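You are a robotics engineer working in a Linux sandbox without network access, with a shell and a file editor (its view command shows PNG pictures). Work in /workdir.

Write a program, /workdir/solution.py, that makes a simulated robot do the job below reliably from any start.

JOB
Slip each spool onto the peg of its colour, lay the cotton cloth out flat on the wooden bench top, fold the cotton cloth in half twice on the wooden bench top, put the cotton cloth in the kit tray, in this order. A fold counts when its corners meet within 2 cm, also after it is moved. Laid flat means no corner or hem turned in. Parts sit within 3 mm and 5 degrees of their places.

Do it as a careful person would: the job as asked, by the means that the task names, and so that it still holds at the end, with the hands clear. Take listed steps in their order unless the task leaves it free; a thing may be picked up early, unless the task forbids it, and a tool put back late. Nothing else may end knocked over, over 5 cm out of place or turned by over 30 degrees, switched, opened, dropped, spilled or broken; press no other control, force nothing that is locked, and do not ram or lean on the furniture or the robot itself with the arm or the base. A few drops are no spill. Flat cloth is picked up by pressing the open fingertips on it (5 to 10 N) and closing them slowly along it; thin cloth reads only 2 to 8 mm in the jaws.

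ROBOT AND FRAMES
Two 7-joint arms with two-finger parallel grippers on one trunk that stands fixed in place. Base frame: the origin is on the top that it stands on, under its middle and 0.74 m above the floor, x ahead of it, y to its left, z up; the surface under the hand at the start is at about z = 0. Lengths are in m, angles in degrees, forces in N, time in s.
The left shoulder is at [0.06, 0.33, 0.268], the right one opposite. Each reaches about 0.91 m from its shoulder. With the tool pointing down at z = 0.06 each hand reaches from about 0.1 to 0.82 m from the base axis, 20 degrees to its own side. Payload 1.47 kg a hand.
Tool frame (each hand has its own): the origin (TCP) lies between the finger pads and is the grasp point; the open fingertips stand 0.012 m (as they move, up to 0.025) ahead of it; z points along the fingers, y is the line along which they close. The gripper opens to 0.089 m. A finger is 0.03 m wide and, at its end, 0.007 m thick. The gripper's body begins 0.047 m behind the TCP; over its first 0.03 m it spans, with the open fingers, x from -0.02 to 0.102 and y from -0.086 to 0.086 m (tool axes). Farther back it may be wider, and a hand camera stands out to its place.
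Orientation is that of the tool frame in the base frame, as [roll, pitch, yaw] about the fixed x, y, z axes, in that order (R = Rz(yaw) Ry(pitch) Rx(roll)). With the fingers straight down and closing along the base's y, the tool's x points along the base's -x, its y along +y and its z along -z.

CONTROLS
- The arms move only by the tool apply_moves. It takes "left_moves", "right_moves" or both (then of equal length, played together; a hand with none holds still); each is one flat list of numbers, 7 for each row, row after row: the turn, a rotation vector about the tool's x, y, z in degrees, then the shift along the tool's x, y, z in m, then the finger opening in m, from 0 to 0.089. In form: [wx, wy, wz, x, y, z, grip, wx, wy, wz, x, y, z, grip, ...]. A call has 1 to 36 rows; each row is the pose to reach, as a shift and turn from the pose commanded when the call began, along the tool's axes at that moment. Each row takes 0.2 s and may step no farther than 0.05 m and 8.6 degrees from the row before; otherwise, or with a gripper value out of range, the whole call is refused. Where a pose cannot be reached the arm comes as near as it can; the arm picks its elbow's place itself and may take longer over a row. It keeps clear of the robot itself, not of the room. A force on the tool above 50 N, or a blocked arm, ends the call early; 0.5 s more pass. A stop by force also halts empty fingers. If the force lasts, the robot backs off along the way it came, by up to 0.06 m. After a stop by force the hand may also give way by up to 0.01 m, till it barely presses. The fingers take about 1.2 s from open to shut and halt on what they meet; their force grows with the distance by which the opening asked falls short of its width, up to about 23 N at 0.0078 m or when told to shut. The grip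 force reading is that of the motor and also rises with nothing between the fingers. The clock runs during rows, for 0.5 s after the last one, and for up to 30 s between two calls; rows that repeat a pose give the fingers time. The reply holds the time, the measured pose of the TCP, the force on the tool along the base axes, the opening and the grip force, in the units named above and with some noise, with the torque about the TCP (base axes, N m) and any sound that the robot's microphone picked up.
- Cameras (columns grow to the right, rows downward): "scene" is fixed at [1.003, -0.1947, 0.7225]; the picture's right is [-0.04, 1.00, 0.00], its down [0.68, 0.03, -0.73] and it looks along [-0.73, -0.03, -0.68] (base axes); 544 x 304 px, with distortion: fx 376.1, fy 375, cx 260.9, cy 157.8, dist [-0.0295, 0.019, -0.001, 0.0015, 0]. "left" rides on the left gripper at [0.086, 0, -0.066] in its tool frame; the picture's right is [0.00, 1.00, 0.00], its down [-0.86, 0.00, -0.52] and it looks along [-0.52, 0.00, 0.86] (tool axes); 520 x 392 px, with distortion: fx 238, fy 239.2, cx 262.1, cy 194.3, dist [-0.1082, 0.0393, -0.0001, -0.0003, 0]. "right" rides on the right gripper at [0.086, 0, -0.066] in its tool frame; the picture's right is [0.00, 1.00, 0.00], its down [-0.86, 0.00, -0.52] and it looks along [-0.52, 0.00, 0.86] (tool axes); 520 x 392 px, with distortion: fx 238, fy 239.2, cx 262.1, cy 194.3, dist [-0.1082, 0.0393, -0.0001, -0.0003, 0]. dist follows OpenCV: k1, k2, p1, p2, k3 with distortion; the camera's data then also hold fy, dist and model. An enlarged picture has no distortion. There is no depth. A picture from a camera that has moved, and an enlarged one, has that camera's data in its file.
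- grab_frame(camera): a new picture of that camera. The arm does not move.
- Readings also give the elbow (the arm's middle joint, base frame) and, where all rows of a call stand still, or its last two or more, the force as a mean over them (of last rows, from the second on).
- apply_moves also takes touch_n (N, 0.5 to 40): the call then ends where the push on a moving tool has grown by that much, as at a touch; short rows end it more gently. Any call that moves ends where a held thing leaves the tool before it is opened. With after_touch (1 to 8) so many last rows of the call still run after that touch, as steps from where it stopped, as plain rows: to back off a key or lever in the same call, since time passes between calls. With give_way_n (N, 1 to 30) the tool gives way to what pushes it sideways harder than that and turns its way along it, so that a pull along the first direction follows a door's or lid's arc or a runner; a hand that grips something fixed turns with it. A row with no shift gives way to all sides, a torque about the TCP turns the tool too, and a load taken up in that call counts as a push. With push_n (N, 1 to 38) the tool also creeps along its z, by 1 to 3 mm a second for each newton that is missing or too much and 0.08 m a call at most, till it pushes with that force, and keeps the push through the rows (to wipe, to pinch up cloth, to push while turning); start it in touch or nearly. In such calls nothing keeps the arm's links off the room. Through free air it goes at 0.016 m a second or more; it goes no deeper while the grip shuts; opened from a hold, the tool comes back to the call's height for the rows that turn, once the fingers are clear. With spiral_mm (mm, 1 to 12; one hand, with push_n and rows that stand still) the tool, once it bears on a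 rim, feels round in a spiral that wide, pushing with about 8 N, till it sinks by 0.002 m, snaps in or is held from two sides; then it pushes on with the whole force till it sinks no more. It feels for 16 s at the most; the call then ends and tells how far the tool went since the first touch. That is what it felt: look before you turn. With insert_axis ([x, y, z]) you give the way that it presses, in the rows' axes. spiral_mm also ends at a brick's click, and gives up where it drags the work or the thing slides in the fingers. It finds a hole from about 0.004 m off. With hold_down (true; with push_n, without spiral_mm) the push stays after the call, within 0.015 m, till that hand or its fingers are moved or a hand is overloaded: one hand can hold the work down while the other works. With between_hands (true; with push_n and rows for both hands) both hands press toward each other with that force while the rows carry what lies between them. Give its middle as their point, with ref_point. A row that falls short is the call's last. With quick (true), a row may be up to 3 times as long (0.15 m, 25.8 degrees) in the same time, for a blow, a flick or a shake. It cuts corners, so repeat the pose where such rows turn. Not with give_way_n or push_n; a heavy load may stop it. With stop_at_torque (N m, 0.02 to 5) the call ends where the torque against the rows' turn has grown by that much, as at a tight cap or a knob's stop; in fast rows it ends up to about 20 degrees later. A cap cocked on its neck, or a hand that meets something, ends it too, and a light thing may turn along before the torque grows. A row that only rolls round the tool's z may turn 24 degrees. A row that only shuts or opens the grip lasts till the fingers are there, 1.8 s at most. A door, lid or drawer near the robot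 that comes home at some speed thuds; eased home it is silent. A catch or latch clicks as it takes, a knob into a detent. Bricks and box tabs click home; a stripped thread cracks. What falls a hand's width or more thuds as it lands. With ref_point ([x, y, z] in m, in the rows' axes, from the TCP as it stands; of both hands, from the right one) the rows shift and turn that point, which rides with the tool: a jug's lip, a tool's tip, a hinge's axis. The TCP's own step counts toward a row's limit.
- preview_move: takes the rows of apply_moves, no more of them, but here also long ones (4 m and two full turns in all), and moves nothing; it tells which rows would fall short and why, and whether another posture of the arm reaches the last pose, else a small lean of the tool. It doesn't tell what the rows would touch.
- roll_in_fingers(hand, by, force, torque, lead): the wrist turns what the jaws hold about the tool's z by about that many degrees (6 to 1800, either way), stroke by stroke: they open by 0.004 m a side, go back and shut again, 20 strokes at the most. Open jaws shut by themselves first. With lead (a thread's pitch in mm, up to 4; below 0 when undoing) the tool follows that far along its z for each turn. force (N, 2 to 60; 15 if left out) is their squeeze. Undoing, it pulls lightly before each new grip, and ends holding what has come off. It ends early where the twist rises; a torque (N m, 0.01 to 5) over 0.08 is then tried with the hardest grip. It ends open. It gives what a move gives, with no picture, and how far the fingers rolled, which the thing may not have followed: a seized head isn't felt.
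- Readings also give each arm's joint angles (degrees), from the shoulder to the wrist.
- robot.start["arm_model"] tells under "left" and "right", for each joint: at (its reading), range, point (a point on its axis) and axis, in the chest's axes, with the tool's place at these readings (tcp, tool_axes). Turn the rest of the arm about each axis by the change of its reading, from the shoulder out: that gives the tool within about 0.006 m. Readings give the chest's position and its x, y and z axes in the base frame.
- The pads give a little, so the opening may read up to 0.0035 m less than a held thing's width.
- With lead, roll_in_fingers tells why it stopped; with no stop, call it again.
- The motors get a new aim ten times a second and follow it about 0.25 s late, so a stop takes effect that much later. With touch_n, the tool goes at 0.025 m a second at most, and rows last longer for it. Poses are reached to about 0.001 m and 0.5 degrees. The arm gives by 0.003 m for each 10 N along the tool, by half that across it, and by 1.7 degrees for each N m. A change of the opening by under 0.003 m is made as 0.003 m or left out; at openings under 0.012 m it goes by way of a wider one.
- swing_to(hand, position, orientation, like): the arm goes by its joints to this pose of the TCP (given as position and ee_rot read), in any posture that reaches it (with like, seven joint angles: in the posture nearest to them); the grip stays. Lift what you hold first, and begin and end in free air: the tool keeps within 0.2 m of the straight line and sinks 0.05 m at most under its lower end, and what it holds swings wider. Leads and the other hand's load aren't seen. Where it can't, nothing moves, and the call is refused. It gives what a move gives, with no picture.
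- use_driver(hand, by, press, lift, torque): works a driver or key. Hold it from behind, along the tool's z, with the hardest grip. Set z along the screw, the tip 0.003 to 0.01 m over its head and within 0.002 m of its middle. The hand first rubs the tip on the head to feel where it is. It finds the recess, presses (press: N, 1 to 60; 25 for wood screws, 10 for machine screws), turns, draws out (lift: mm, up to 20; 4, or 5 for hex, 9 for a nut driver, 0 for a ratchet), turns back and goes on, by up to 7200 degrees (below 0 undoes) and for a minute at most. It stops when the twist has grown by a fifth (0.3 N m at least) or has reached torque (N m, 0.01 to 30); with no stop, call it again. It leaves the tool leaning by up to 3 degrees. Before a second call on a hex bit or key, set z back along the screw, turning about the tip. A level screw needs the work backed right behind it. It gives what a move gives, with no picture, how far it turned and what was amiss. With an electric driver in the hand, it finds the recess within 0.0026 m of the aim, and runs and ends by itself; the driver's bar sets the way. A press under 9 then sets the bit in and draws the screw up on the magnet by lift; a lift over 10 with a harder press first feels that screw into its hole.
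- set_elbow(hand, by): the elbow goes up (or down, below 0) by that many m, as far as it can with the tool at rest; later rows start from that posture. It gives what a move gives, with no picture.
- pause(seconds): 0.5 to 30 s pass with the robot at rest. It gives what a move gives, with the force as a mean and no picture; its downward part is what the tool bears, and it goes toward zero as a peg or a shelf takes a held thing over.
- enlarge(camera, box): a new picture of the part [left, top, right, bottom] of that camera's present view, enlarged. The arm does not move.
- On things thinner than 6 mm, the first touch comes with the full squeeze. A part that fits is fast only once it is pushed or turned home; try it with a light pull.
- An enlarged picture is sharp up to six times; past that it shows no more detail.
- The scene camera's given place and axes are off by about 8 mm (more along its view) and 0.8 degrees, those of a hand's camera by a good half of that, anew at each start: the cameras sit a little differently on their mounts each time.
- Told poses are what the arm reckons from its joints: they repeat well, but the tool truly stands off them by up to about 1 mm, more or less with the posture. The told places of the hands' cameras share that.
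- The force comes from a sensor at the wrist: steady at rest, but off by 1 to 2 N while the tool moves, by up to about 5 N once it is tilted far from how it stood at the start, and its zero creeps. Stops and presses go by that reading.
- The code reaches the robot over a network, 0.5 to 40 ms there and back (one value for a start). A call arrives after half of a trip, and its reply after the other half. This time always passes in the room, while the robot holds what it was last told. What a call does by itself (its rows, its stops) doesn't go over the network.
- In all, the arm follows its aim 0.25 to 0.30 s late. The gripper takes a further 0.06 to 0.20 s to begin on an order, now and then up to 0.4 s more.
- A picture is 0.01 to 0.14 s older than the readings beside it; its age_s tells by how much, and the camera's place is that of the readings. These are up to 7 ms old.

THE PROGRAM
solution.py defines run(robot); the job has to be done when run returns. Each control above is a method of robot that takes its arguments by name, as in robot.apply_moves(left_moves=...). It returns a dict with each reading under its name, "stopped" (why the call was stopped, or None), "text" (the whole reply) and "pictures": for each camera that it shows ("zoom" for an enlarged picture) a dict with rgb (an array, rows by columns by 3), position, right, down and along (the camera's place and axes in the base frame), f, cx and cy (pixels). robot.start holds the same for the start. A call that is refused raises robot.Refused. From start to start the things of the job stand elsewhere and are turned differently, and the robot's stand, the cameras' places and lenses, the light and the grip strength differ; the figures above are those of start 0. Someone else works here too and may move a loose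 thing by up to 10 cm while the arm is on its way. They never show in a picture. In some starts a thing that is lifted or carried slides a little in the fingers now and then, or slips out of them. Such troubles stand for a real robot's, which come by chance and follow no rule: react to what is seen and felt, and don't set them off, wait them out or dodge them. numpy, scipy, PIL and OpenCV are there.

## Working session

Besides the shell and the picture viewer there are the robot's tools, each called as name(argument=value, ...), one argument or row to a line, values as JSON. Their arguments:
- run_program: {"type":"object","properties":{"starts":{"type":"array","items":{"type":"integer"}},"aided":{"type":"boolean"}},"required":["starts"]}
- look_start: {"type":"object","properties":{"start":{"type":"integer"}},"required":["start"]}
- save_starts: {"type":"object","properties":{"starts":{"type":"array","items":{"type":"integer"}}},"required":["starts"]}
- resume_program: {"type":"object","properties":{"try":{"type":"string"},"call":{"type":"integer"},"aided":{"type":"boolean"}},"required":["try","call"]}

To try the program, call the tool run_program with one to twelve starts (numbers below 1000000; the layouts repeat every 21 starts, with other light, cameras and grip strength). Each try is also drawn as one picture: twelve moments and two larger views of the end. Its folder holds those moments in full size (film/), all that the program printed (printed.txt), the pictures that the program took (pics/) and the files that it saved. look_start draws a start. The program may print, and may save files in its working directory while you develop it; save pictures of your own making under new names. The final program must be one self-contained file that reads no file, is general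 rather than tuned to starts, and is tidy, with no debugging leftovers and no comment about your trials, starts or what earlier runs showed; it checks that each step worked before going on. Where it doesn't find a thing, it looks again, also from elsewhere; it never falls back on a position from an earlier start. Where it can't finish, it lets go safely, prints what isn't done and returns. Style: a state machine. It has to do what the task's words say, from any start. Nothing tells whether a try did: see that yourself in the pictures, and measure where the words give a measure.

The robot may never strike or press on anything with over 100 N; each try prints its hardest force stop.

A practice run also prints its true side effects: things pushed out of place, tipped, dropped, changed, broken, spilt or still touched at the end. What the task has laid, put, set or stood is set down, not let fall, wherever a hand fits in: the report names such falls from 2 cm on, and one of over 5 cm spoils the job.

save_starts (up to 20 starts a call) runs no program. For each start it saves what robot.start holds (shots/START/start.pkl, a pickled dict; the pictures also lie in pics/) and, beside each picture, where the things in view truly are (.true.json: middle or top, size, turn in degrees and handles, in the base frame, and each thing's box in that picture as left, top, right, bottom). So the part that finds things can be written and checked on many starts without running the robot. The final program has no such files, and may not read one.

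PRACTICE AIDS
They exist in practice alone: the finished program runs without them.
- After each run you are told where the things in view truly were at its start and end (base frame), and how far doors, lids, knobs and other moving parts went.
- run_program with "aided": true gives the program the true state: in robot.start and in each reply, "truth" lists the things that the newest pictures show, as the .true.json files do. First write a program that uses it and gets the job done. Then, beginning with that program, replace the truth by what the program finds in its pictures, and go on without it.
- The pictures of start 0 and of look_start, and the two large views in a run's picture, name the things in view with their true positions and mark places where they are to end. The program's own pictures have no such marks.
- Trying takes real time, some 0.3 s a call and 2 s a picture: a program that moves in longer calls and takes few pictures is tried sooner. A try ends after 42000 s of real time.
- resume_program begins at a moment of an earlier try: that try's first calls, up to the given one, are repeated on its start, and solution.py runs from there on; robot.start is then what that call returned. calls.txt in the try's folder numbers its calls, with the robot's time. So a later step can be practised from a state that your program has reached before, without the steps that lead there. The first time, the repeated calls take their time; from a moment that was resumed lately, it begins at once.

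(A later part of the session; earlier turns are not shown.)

```bash
cd /workdir; ls runs | tail -80
```

```text
021_start188
021_start20
021_start209
021_start230
021_start251
021_start41
021_start62
021_start83
022_start104
022_start125
022_start146
022_start167
022_start188
022_start20
022_start209
022_start230
022_start251
022_start41
022_start62
022_start83
023_start104
023_start125
023_start146
023_start167
023_start188
023_start20
023_start209
023_start230
023_start251
023_start41
023_start62
023_start83
024_start104
024_start125
024_start146
024_start167
024_start188
024_start20
024_start209
024_start230
024_start251
024_start41
024_start62
024_start83
025_start104
025_start125
025_start146
025_start167
025_start188
025_start20
025_start209
025_start230
025_start251
025_start41
025_start62
025_start83
026_start104
026_start125
026_start146
026_start167
026_start188
026_start20
026_start209
026_start230
026_start251
026_start41
026_start62
026_start83
027_start0
027_start10
027_start13
027_start15
027_start16
027_start17
027_start22
027_start23
027_start26
027_start29
027_start6
027_start7
```

```bash
cd /workdir; cat src/d_outline.py src/e_bench.py; sed -n 1,55p src/h_folds.py
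```

```text
# ---------------------------------------------------------------- finding the cloth

BLUE = (-0.35, 0.62)
SIZE = 0.355
STRIPE_PITCH = 0.0236

Corner = collections.namedtuple('Corner', 'place index inward onward clean')
Corner.__doc__ = """A point of the outline, with the directions of the outline before and after it, both leading away from it."""


def fit_line(points):
    """A point and a direction; strays count little."""
    line = cv2.fitLine((points * 1000).astype(np.float32), cv2.DIST_FAIR, 1.0, 0.01, 0.01).ravel().astype(float)
    return line[2:] / 1000, line[:2] * np.sign(line[:2] @ (points[-1] - points[0]) + 1e-12)


def crossing(first, second):
    (a, u), (b, v) = first, second
    return a + u * ((b - a) @ perp(v)) / (u @ perp(v))


def cloth_mask(chart, view):
    """Where blue cloth and its white stripes are, and where the picture shows nothing of the bench."""
    rgb, inside = view.sample(chart.points, 0.003)
    rgb = blur(rgb, 0.6)
    red, blue = np.moveaxis(tint(rgb), -1, 0)
    dyed = cv2.morphologyEx(((blue - red > 0.68) & (red < -0.15) & (blue > 0.35)).astype(np.uint8), cv2.MORPH_OPEN, disc(1))
    black = cv2.morphologyEx(((rgb[..., 2] < 0.45) & (dyed == 0)).astype(np.uint8), cv2.MORPH_OPEN, disc(0.004 / chart.step))
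    near = cv2.dilate(dyed, disc(0.014 / chart.step)) > 0
    mask = near & (blue - red > 0.3) & (red < -0.08) & (blue > 0.1) & (black == 0)
    return rgb, cv2.morphologyEx(mask.astype(np.uint8), cv2.MORPH_OPEN, disc(1)), ~inside | (black > 0)


class Cloth:
    """The cloth as seen from above: its outline (anticlockwise, a point each millimetre) and the run of its stripes."""

    def __init__(self, view, centre, half):
        self.view, self.chart = view, Chart(centre, half, max(0.001, half / 350))
        rgb, mask, hidden = cloth_mask(self.chart, view)
        contours = cv2.findContours(mask, cv2.RETR_EXTERNAL, cv2.CHAIN_APPROX_NONE)[0]
        contour = max(contours, key=cv2.contourArea, default=np.zeros((1, 1, 2), np.int32))
        self.area = cv2.contourArea(contour) * self.chart.step ** 2
        if self.area < 0.001:
            raise Trouble('the cloth is not in view')
        self.mask = cv2.drawContours(np.zeros_like(mask), [contour], -1, 1, -1)
        self.centre = self.chart.points[self.mask > 0].mean(0)
        line = ndimage.gaussian_filter1d(self.chart.place(contour[::-1, 0]), 1.2, axis=0, mode='wrap')
        run = np.r_[0, np.cumsum(np.linalg.norm(np.diff(line, axis=0), axis=1))]
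        self.outline = np.array([np.interp(np.arange(0, run[-1], 0.001), run, axis) for axis in line.T]).T
        hidden = cv2.dilate(np.pad(hidden[1:-1, 1:-1], 1, constant_values=True).astype(np.uint8), disc(4))
        self.cut = self.chart.read(hidden, self.outline) > 0
        self.white = blur(np.log(rgb[..., 0] / rgb[..., 2]), 0.8)
        down, right = np.gradient(self.white)
        core = cv2.erode(self.mask, disc(0.0055 / self.chart.step))
        self.flow = np.array([down ** 2 - right ** 2, -2 * down * right, down ** 2 + right ** 2]) * core

    def along(self, first, last):
        return self.outline[np.arange(first, last, np.sign(last - first)) % len(self.outline)]

    def stripes(self, centre, radius):
        """The direction of the stripes near this place, and how well they agree on it (0 to 1)."""
        near = cv2.circle(np.zeros_like(self.mask), np.round(self.chart.pixel(centre)).astype(int), int(radius / self.chart.step), 1, -1)
        flow = self.flow[:, near > 0].sum(1)
        return towards(bearing(flow) / 2), np.hypot(*flow[:2]) / (flow[2] + 1e-9)

    def corners(self):
        """The points where the outline turns. A clean one is square, with straight edges and stripes along one of them."""
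        before, after = (np.roll(self.outline, k, axis=0) - self.outline for k in (20, -20))
        angle = np.degrees(np.arctan2(after[:, 0] * before[:, 1] - after[:, 1] * before[:, 0], np.sum(after * before, axis=1))) % 360
        found = []
        for i in np.flatnonzero((angle < 140) & (angle == ndimage.minimum_filter1d(angle, 31, mode='wrap'))):
            if self.cut[np.arange(i - 25, i + 25) % len(self.cut)].any():
                continue
            arms = [self.along(i + 5 * way, i + 42 * way) for way in (-1, 1)]
            lines = [fit_line(arm) for arm in arms]
            (_, inward), (_, onward) = lines
            crooked = max(np.std((arm - point) @ perp(way)) for arm, (point, way) in zip(arms, lines))
            run, even = self.stripes(self.outline[i] + 0.022 * (inward + onward), 0.02)
            askew = min(abs(run @ inward), abs(run @ onward))
            clean = even * np.exp(-(inward @ onward / 0.35) ** 2 - (crooked / 0.002) ** 2 - (askew / 0.35) ** 2)
            place = crossing(*lines) if clean > 0.4 else self.outline[i]
            found.append(Corner(place, i, inward, onward, float(clean)))
        return found

    def hems(self):
        """Pairs of corners that may end one hem across the stripes, the likeliest first, as (worth, first, second)."""
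        count = len(self.outline)
        tangent = np.roll(self.outline, -5, axis=0) - np.roll(self.outline, 5, axis=0)
        doubled = 2 * np.arctan2(tangent[:, 1], tangent[:, 0])
        flow = [self.chart.read(blur(part, 0.005 / self.chart.step), self.outline) for part in self.flow]
        square = -(flow[0] * np.cos(doubled) + flow[1] * np.sin(doubled)) / (flow[2] + 1e-9)
        found = []
        for a, b in itertools.permutations(self.corners(), 2):
            arc = np.arange(a.index, a.index + (b.index - a.index) % count) % count
            if dist(a.place, b.place) < 0.11:
                continue
            worth = np.sum(square[arc] + 0.2) / 355 - max(len(arc) - 380, 0) / 100
            for corner, hem in ((a, a.onward), (b, b.inward)):
                run = self.stripes(corner.place + 0.022 * (corner.inward + corner.onward), 0.02)[0]
                worth += corner.clean * (0.5 if abs(run @ hem) < 0.7 else 0.15)
            found.append((worth, a, b))
        return sorted(found, key=lambda pair: -pair[0])

    def frame(self):
        """The four straight edges nearest to the outline: their crossings (anticlockwise), and how far the outline falls short of each."""
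        box = cv2.boxPoints(cv2.minAreaRect((self.outline * 1000).astype(np.float32))) / 1000
        nearest = sorted(np.linalg.norm(self.outline - corner, axis=1).argmin() for corner in box)
        lines = []
        for first, last in zip(nearest, nearest[1:] + [nearest[0] + len(self.outline)]):
            if last - first < 40:
                return None
            lines.append(fit_line(self.along(first + 10, last - 10)))
        if any(abs(lines[k - 1][1] @ lines[k][1]) > 0.5 for k in range(4)):
            return None
        corners = np.array([crossing(lines[k - 1], lines[k]) for k in range(4)])
        return corners, np.array([np.linalg.norm(self.outline - corner, axis=1).min() for corner in corners])

    def rectangle(self, short, long, gap):
        """The corners (anticlockwise), if the cloth fills a rectangle whose shorter and longer sides lie in these ranges."""
        frame = self.frame()
        if frame is None or self.cut.any():
            return None
        corners, gaps = frame
        sides = np.sort(np.linalg.norm(corners - np.roll(corners, 1, axis=0), axis=1))
        fits = short[0] <= sides[0] and sides[1] <= short[1] and long[0] <= sides[2] and sides[3] <= long[1]
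        filled = self.area / cv2.contourArea(corners.astype(np.float32))
        return corners if fits and gaps.max() <= gap and filled > 0.95 else None


def stripe_crest(view, place, across):
    """How far the middle of the nearest white stripe lies from this place, in the direction `across`."""
    chart = Chart(place, [0.04, 0.013], 0.001, bearing(across))
    rgb = view.sample(chart.points, 0.005)[0]
    white = np.log(rgb[..., 0] / rgb[..., 2]).mean(0)
    weight = np.hanning(len(white))
    offsets = (np.arange(len(white)) - chart.middle[0]) * chart.step
    wave = np.sum(weight * (white - np.average(white, weights=weight)) * np.exp(2j * np.pi * offsets / STRIPE_PITCH))
    return np.angle(wave) * STRIPE_PITCH / (2 * np.pi)


# ---------------------------------------------------------------- the workplace

class Workplace:
    """The bench, the tray and the cloth as last seen, and the ways to look at them."""
    SURVEY = [(0.45, 0.4, 0.28, -70, 0), (0.45, 0.28, 0.4, 0, 12), (0.48, 0.18, 0.28, 70, 0), (0.5, 0.16, 0.17, 40, 0)]

    def __init__(self, rig):
        self.rig, self.eyes = rig, Eyes(rig)
        self.front = self.tray = self.cloth_at = None

    def tour(self, poses, aside=0.0):
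        """Pictures from both hands at each of these mirrored poses."""
        views = {hand: [] for hand in HANDS}
        for x, y, z, turn, lean in poses:
            if self.rig.reach({h: dict(p=[x + aside, (y + aside) * SIDE[h], z], yaw=180 + turn * SIDE[h], lean=(lean, 0), grip=OPEN, ease=True)
                               for h in HANDS}):
                for hand in HANDS:
                    views[hand].append(self.eyes.wide(hand))
        return views

    def survey(self, aside):
        """Finds the tray, the cloth and the edges of the bench, and how the hand cameras sit on their mounts."""
        views = self.tour(self.SURVEY, aside)
        self.tray = self._any_tray(views['left'] + views['right'])
        for hand in HANDS:
            chart = Chart([0.42, 0.3 * SIDE[hand]], [0.3, 0.55], 0.002)
            fix = calibrate(views[hand], chart, self.tray.distance(chart.points) > 0.03)
            if fix is None:
                raise Trouble(f'the {hand} camera sees too little bare wood')
            self.eyes.fix[hand] = fix
            views[hand] = [view.refixed(fix) for view in views[hand]]
        self.front, self.rig.right_edge = bench_edges(views['right'], Chart([0.5, -0.5], [0.25, 0.5], 0.002))
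        self.cloth_at = self._any_cloth(views['right'] + views['left'])

    def _any_tray(self, views):
        """The tray from these views, or else from a better look at where they show its coloured discs."""
        def better():
            discs = [point for view in views for point, _ in find_discs(view, view.middle(), 0.35)]
            for turn in (0, 35, -35) if discs else ():
                yield self.look(np.median(discs, axis=0), 0.3, turn=turn)

        for view in itertools.chain(sorted(views, key=lambda view: -view.position[2])[:4], better()):
            tray = find_tray(view, view.middle(), 0.35, self.tray)
            if tray:
                return tray
        raise Trouble('the tray is not in view')

    def _any_cloth(self, views):
        seen = []
        for view in views:
            with contextlib.suppress(Trouble):
                seen.append(Cloth(view, view.middle(), 0.5))
        if not seen:
            raise Trouble('the cloth is not in view')
        return max(seen, key=lambda cloth: cloth.area).centre

    def room(self, points):
        """How far these points are inside the free part of the bench top."""
        points = np.asarray(points)
        posts = [np.linalg.norm(points - post, axis=-1) - 0.075 for post in [arm.base for arm in self.rig.arm.values()] + [(0, 0)]]
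        return np.min([self.front - points[..., 0], points[..., 1] - self.rig.right_edge, self.tray.distance(points) - 0.004, *posts], axis=0)

    def strain(self, hand, points, near=0.24, far=0.66):
        """How far these points are outside the ring in which the hand works easily."""
        radius = np.linalg.norm(points - self.rig.arm[hand].base, axis=-1)
        return np.maximum(near - radius, 0) + np.maximum(radius - far, 0)

    def stations(self, back, ahead, half, headings, cost):
        """Places and headings at which a strip from `back` to `ahead` lies on the free bench, the cheapest first."""
        centres = Chart([0.42, -0.15], [0.16, 0.4], 0.01).points.reshape(-1, 2)
        strip = np.array(list(itertools.product(np.linspace(back, ahead, 7), np.linspace(-half, half, 7))))
        found = []
        for heading in headings:
            room = self.room(centres[:, None] + strip @ [towards(heading), towards(heading + 90)]).min(1)
            costs = np.where(room < 0, np.inf, cost(centres, heading) + 2 * np.maximum(0.025 - room, 0))
            for _ in range(3):
                best = costs.argmin()
                if np.isfinite(costs[best]):
                    found.append((costs[best], centres[best], heading))
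                costs[np.linalg.norm(centres - centres[best], axis=1) < 0.035] = np.inf
        return [station[1:] for station in sorted(found, key=lambda station: station[0])]

    def parked(self, hand, azimuth=5):
        heading = SIDE[hand] * azimuth
        return dict(p=[*(self.rig.arm[hand].base + 0.42 * towards(heading)), 0.27], yaw=heading + 180, grip=OPEN)

    def alone(self, hand, way, *stages):
        """Takes one hand to this waypoint and parks the other clear of it and of the stages after it. Returns whether it did."""
        return any(self.rig.reach({hand: way, OTHER[hand]: self.parked(OTHER[hand], azimuth)}, *stages) for azimuth in (5, 30, 55))

    def look(self, centre, half, heading=None, turn=0, hand=None, grip=OPEN):
        """A picture from above of what lies within `half` of this place, square to `heading` if that is given."""
        hands = [hand] if hand else HANDS if centre[1] > 0.05 else HANDS[::-1]
        height = np.clip(half / 0.46, 0.25, 0.53)
        for hand, shift in itertools.product(hands, (0, 0.04, -0.04, 0.08, -0.08, 0.12, -0.12, 0.16, -0.16, 0.2, -0.2, 0.25, -0.25)):
            yaw = self.rig.arm[hand].azimuth(centre) + 180 + turn
            if heading is not None:
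                yaw += (heading - yaw + 45) % 90 - 45
            lean = (np.degrees(np.arctan2(shift, height)) - 17) * towards(yaw)
            tcp = [*(centre - shift * towards(yaw)), height] - tool_axes(yaw, *lean) @ self.eyes.mount[hand].position
            if self.alone(hand, dict(p=tcp, yaw=yaw, lean=lean, grip=grip)):
                return self.eyes.close(hand, centre, half)
        raise Trouble('no place to look from')

    def see_tray(self, hand=None, grip=OPEN):
        for half, turn in ((0.2, 0), (0.3, 35), (0.3, -35)):
            view = self.look(self.tray.centre, half, turn=turn, hand=hand, grip=grip)
            tray = find_tray(view, self.tray.centre, half + 0.05, self.tray)
            if tray:
                self.tray = tray
                return view
        raise Trouble('the tray is not in view')

    def see_cloth(self, half=0.25, heading=None):
        """The cloth from above; where a part of it is out of sight, from elsewhere too."""
        seen = []
        for turn in (0, 0, 40, -40):
            try:
                seen.append(Cloth(self.look(self.cloth_at, half, heading, turn), self.cloth_at, half + 0.1))
            except Trouble:
                self.cloth_at, heading = self._any_cloth(sum(self.tour(self.SURVEY[:3]).values(), [])), None
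                continue
            self.cloth_at, half, heading = seen[-1].centre, min(half + 0.06, 0.3), None
            if not seen[-1].cut.any():
                return seen[-1]
        if not seen:
            raise Trouble('the cloth is not in view')
        return max(seen, key=lambda cloth: cloth.area)


def square_to(lead, heading):
    """Of the two headings square to `lead`, the one nearer to `heading`."""
    return heading + wrap(2 * (lead + 90 - heading)) / 2


class Folding:
    """Folds the cloth by pinching it up along its middle line and drawing the hanging halves onto the bench, crease first.

    For the second fold the hands stand back to back: the left one near the first crease, the right one near the open hems.
    A profile lists the distance still to go, the height and the share of the final lean.
    """
    FIRST = [(0.235, 0.195, 0), (0.145, 0.168, 0), (0.085, 0.125, 0.3), (0.015, 0.048, 1), (0, 0.028, 1)]
    SECOND = [(0.285, 0.195, 0), (0.15, 0.156, 0), (0.1, 0.132, 0.15), (0.045, 0.085, 0.6), (0.015, 0.051, 1), (0, 0.031, 1)]
    FROM_HEMS = dict(left=0.137, right=0.024)
    SPLAY = dict(left=11, right=3)
    BACK_TO_BACK = dict(left=180, right=0)
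    ALL_LAYERS = (0.0028, 0.009)

    def __init__(self, rig, place, fingers):
        self.rig, self.place, self.fingers = rig, place, fingers
        self.lead = self.across = self.crest = self.closed_corner = None

    @staticmethod
    def lay_path(middle, heading, span, yaws, end, lead, profile, lean, splay=None):
        """One stage that lifts the cloth and turns it square to `lead`, and one that lays it down."""
        t, turned = towards(lead), square_to(lead, heading)
        start, top = end - profile[0][0] * t, profile[0][1] + 0.015
        carry = [abreast(middle + (start - middle) * share ** 2, heading + (turned - heading) * share, span, top, yaws,
                         splay=splay, grip=0.0, step=0.028, ease=not splay) for share in np.linspace(0, 1, 2 + int(abs(turned - heading) / 15))]
        lay = [abreast(end - s * t, turned, span, z, yaws, -lean * share * t, splay, step=0.022, ease=not splay and not share, rows=1 if k else 5)
               for k, (s, z, share) in enumerate(profile)]
        return in_turn(*carry), in_turn(*lay)

    def first(self, cloth, corners):
        """Folds the flat cloth across its stripes."""
        rig, fingers = self.rig, self.fingers
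        run = cloth.stripes(cloth.centre, 0.12)[0]
        middles = (corners + np.roll(corners, 1, axis=0)) / 2
        right, left = sorted(max((middles[::2], middles[1::2]), key=lambda ends: abs((ends[0] - ends[1]) @ perp(run))), key=lambda end: end[1])
        across, middle, span = unit(left - right), (left + right) / 2, dist(left, right) - 0.032
        heading = bearing(across)
        stances = fingers.stances({h: fingers.grips(h, middle + SIDE[h] * across * span / 2, heading + 90, 0.045) for h in HANDS})
        for centre, lead, lean, ways in ((*station, lean, ways) for station in self.first_stations(heading) for lean in (20, 10) for ways in stances):
            t, yaws = towards(lead), {h: ways[h]['yaw'] - heading for h in HANDS}
            carry, lay = self.lay_path(middle, heading, span - 0.003, yaws, centre + t * SIZE / 4, lead, self.FIRST, lean)
            off = both(dict(grip=0.02), dict(by=[*(0.035 * t), 0.008], rows=3), dict(z=0.12, lean=(0, 0), ease=True))
            if rig.reach(fingers.hover(ways), fingers.descent(ways), carry, lay, off):
                break
        else:
            raise Trouble('no way to make the first fold')
        self.crest = stripe_crest(cloth.view, middle, across)
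        fingers.pinch(ways, {h: -0.004 * SIDE[h] * across for h in HANDS})
        rig.go(carry)
```

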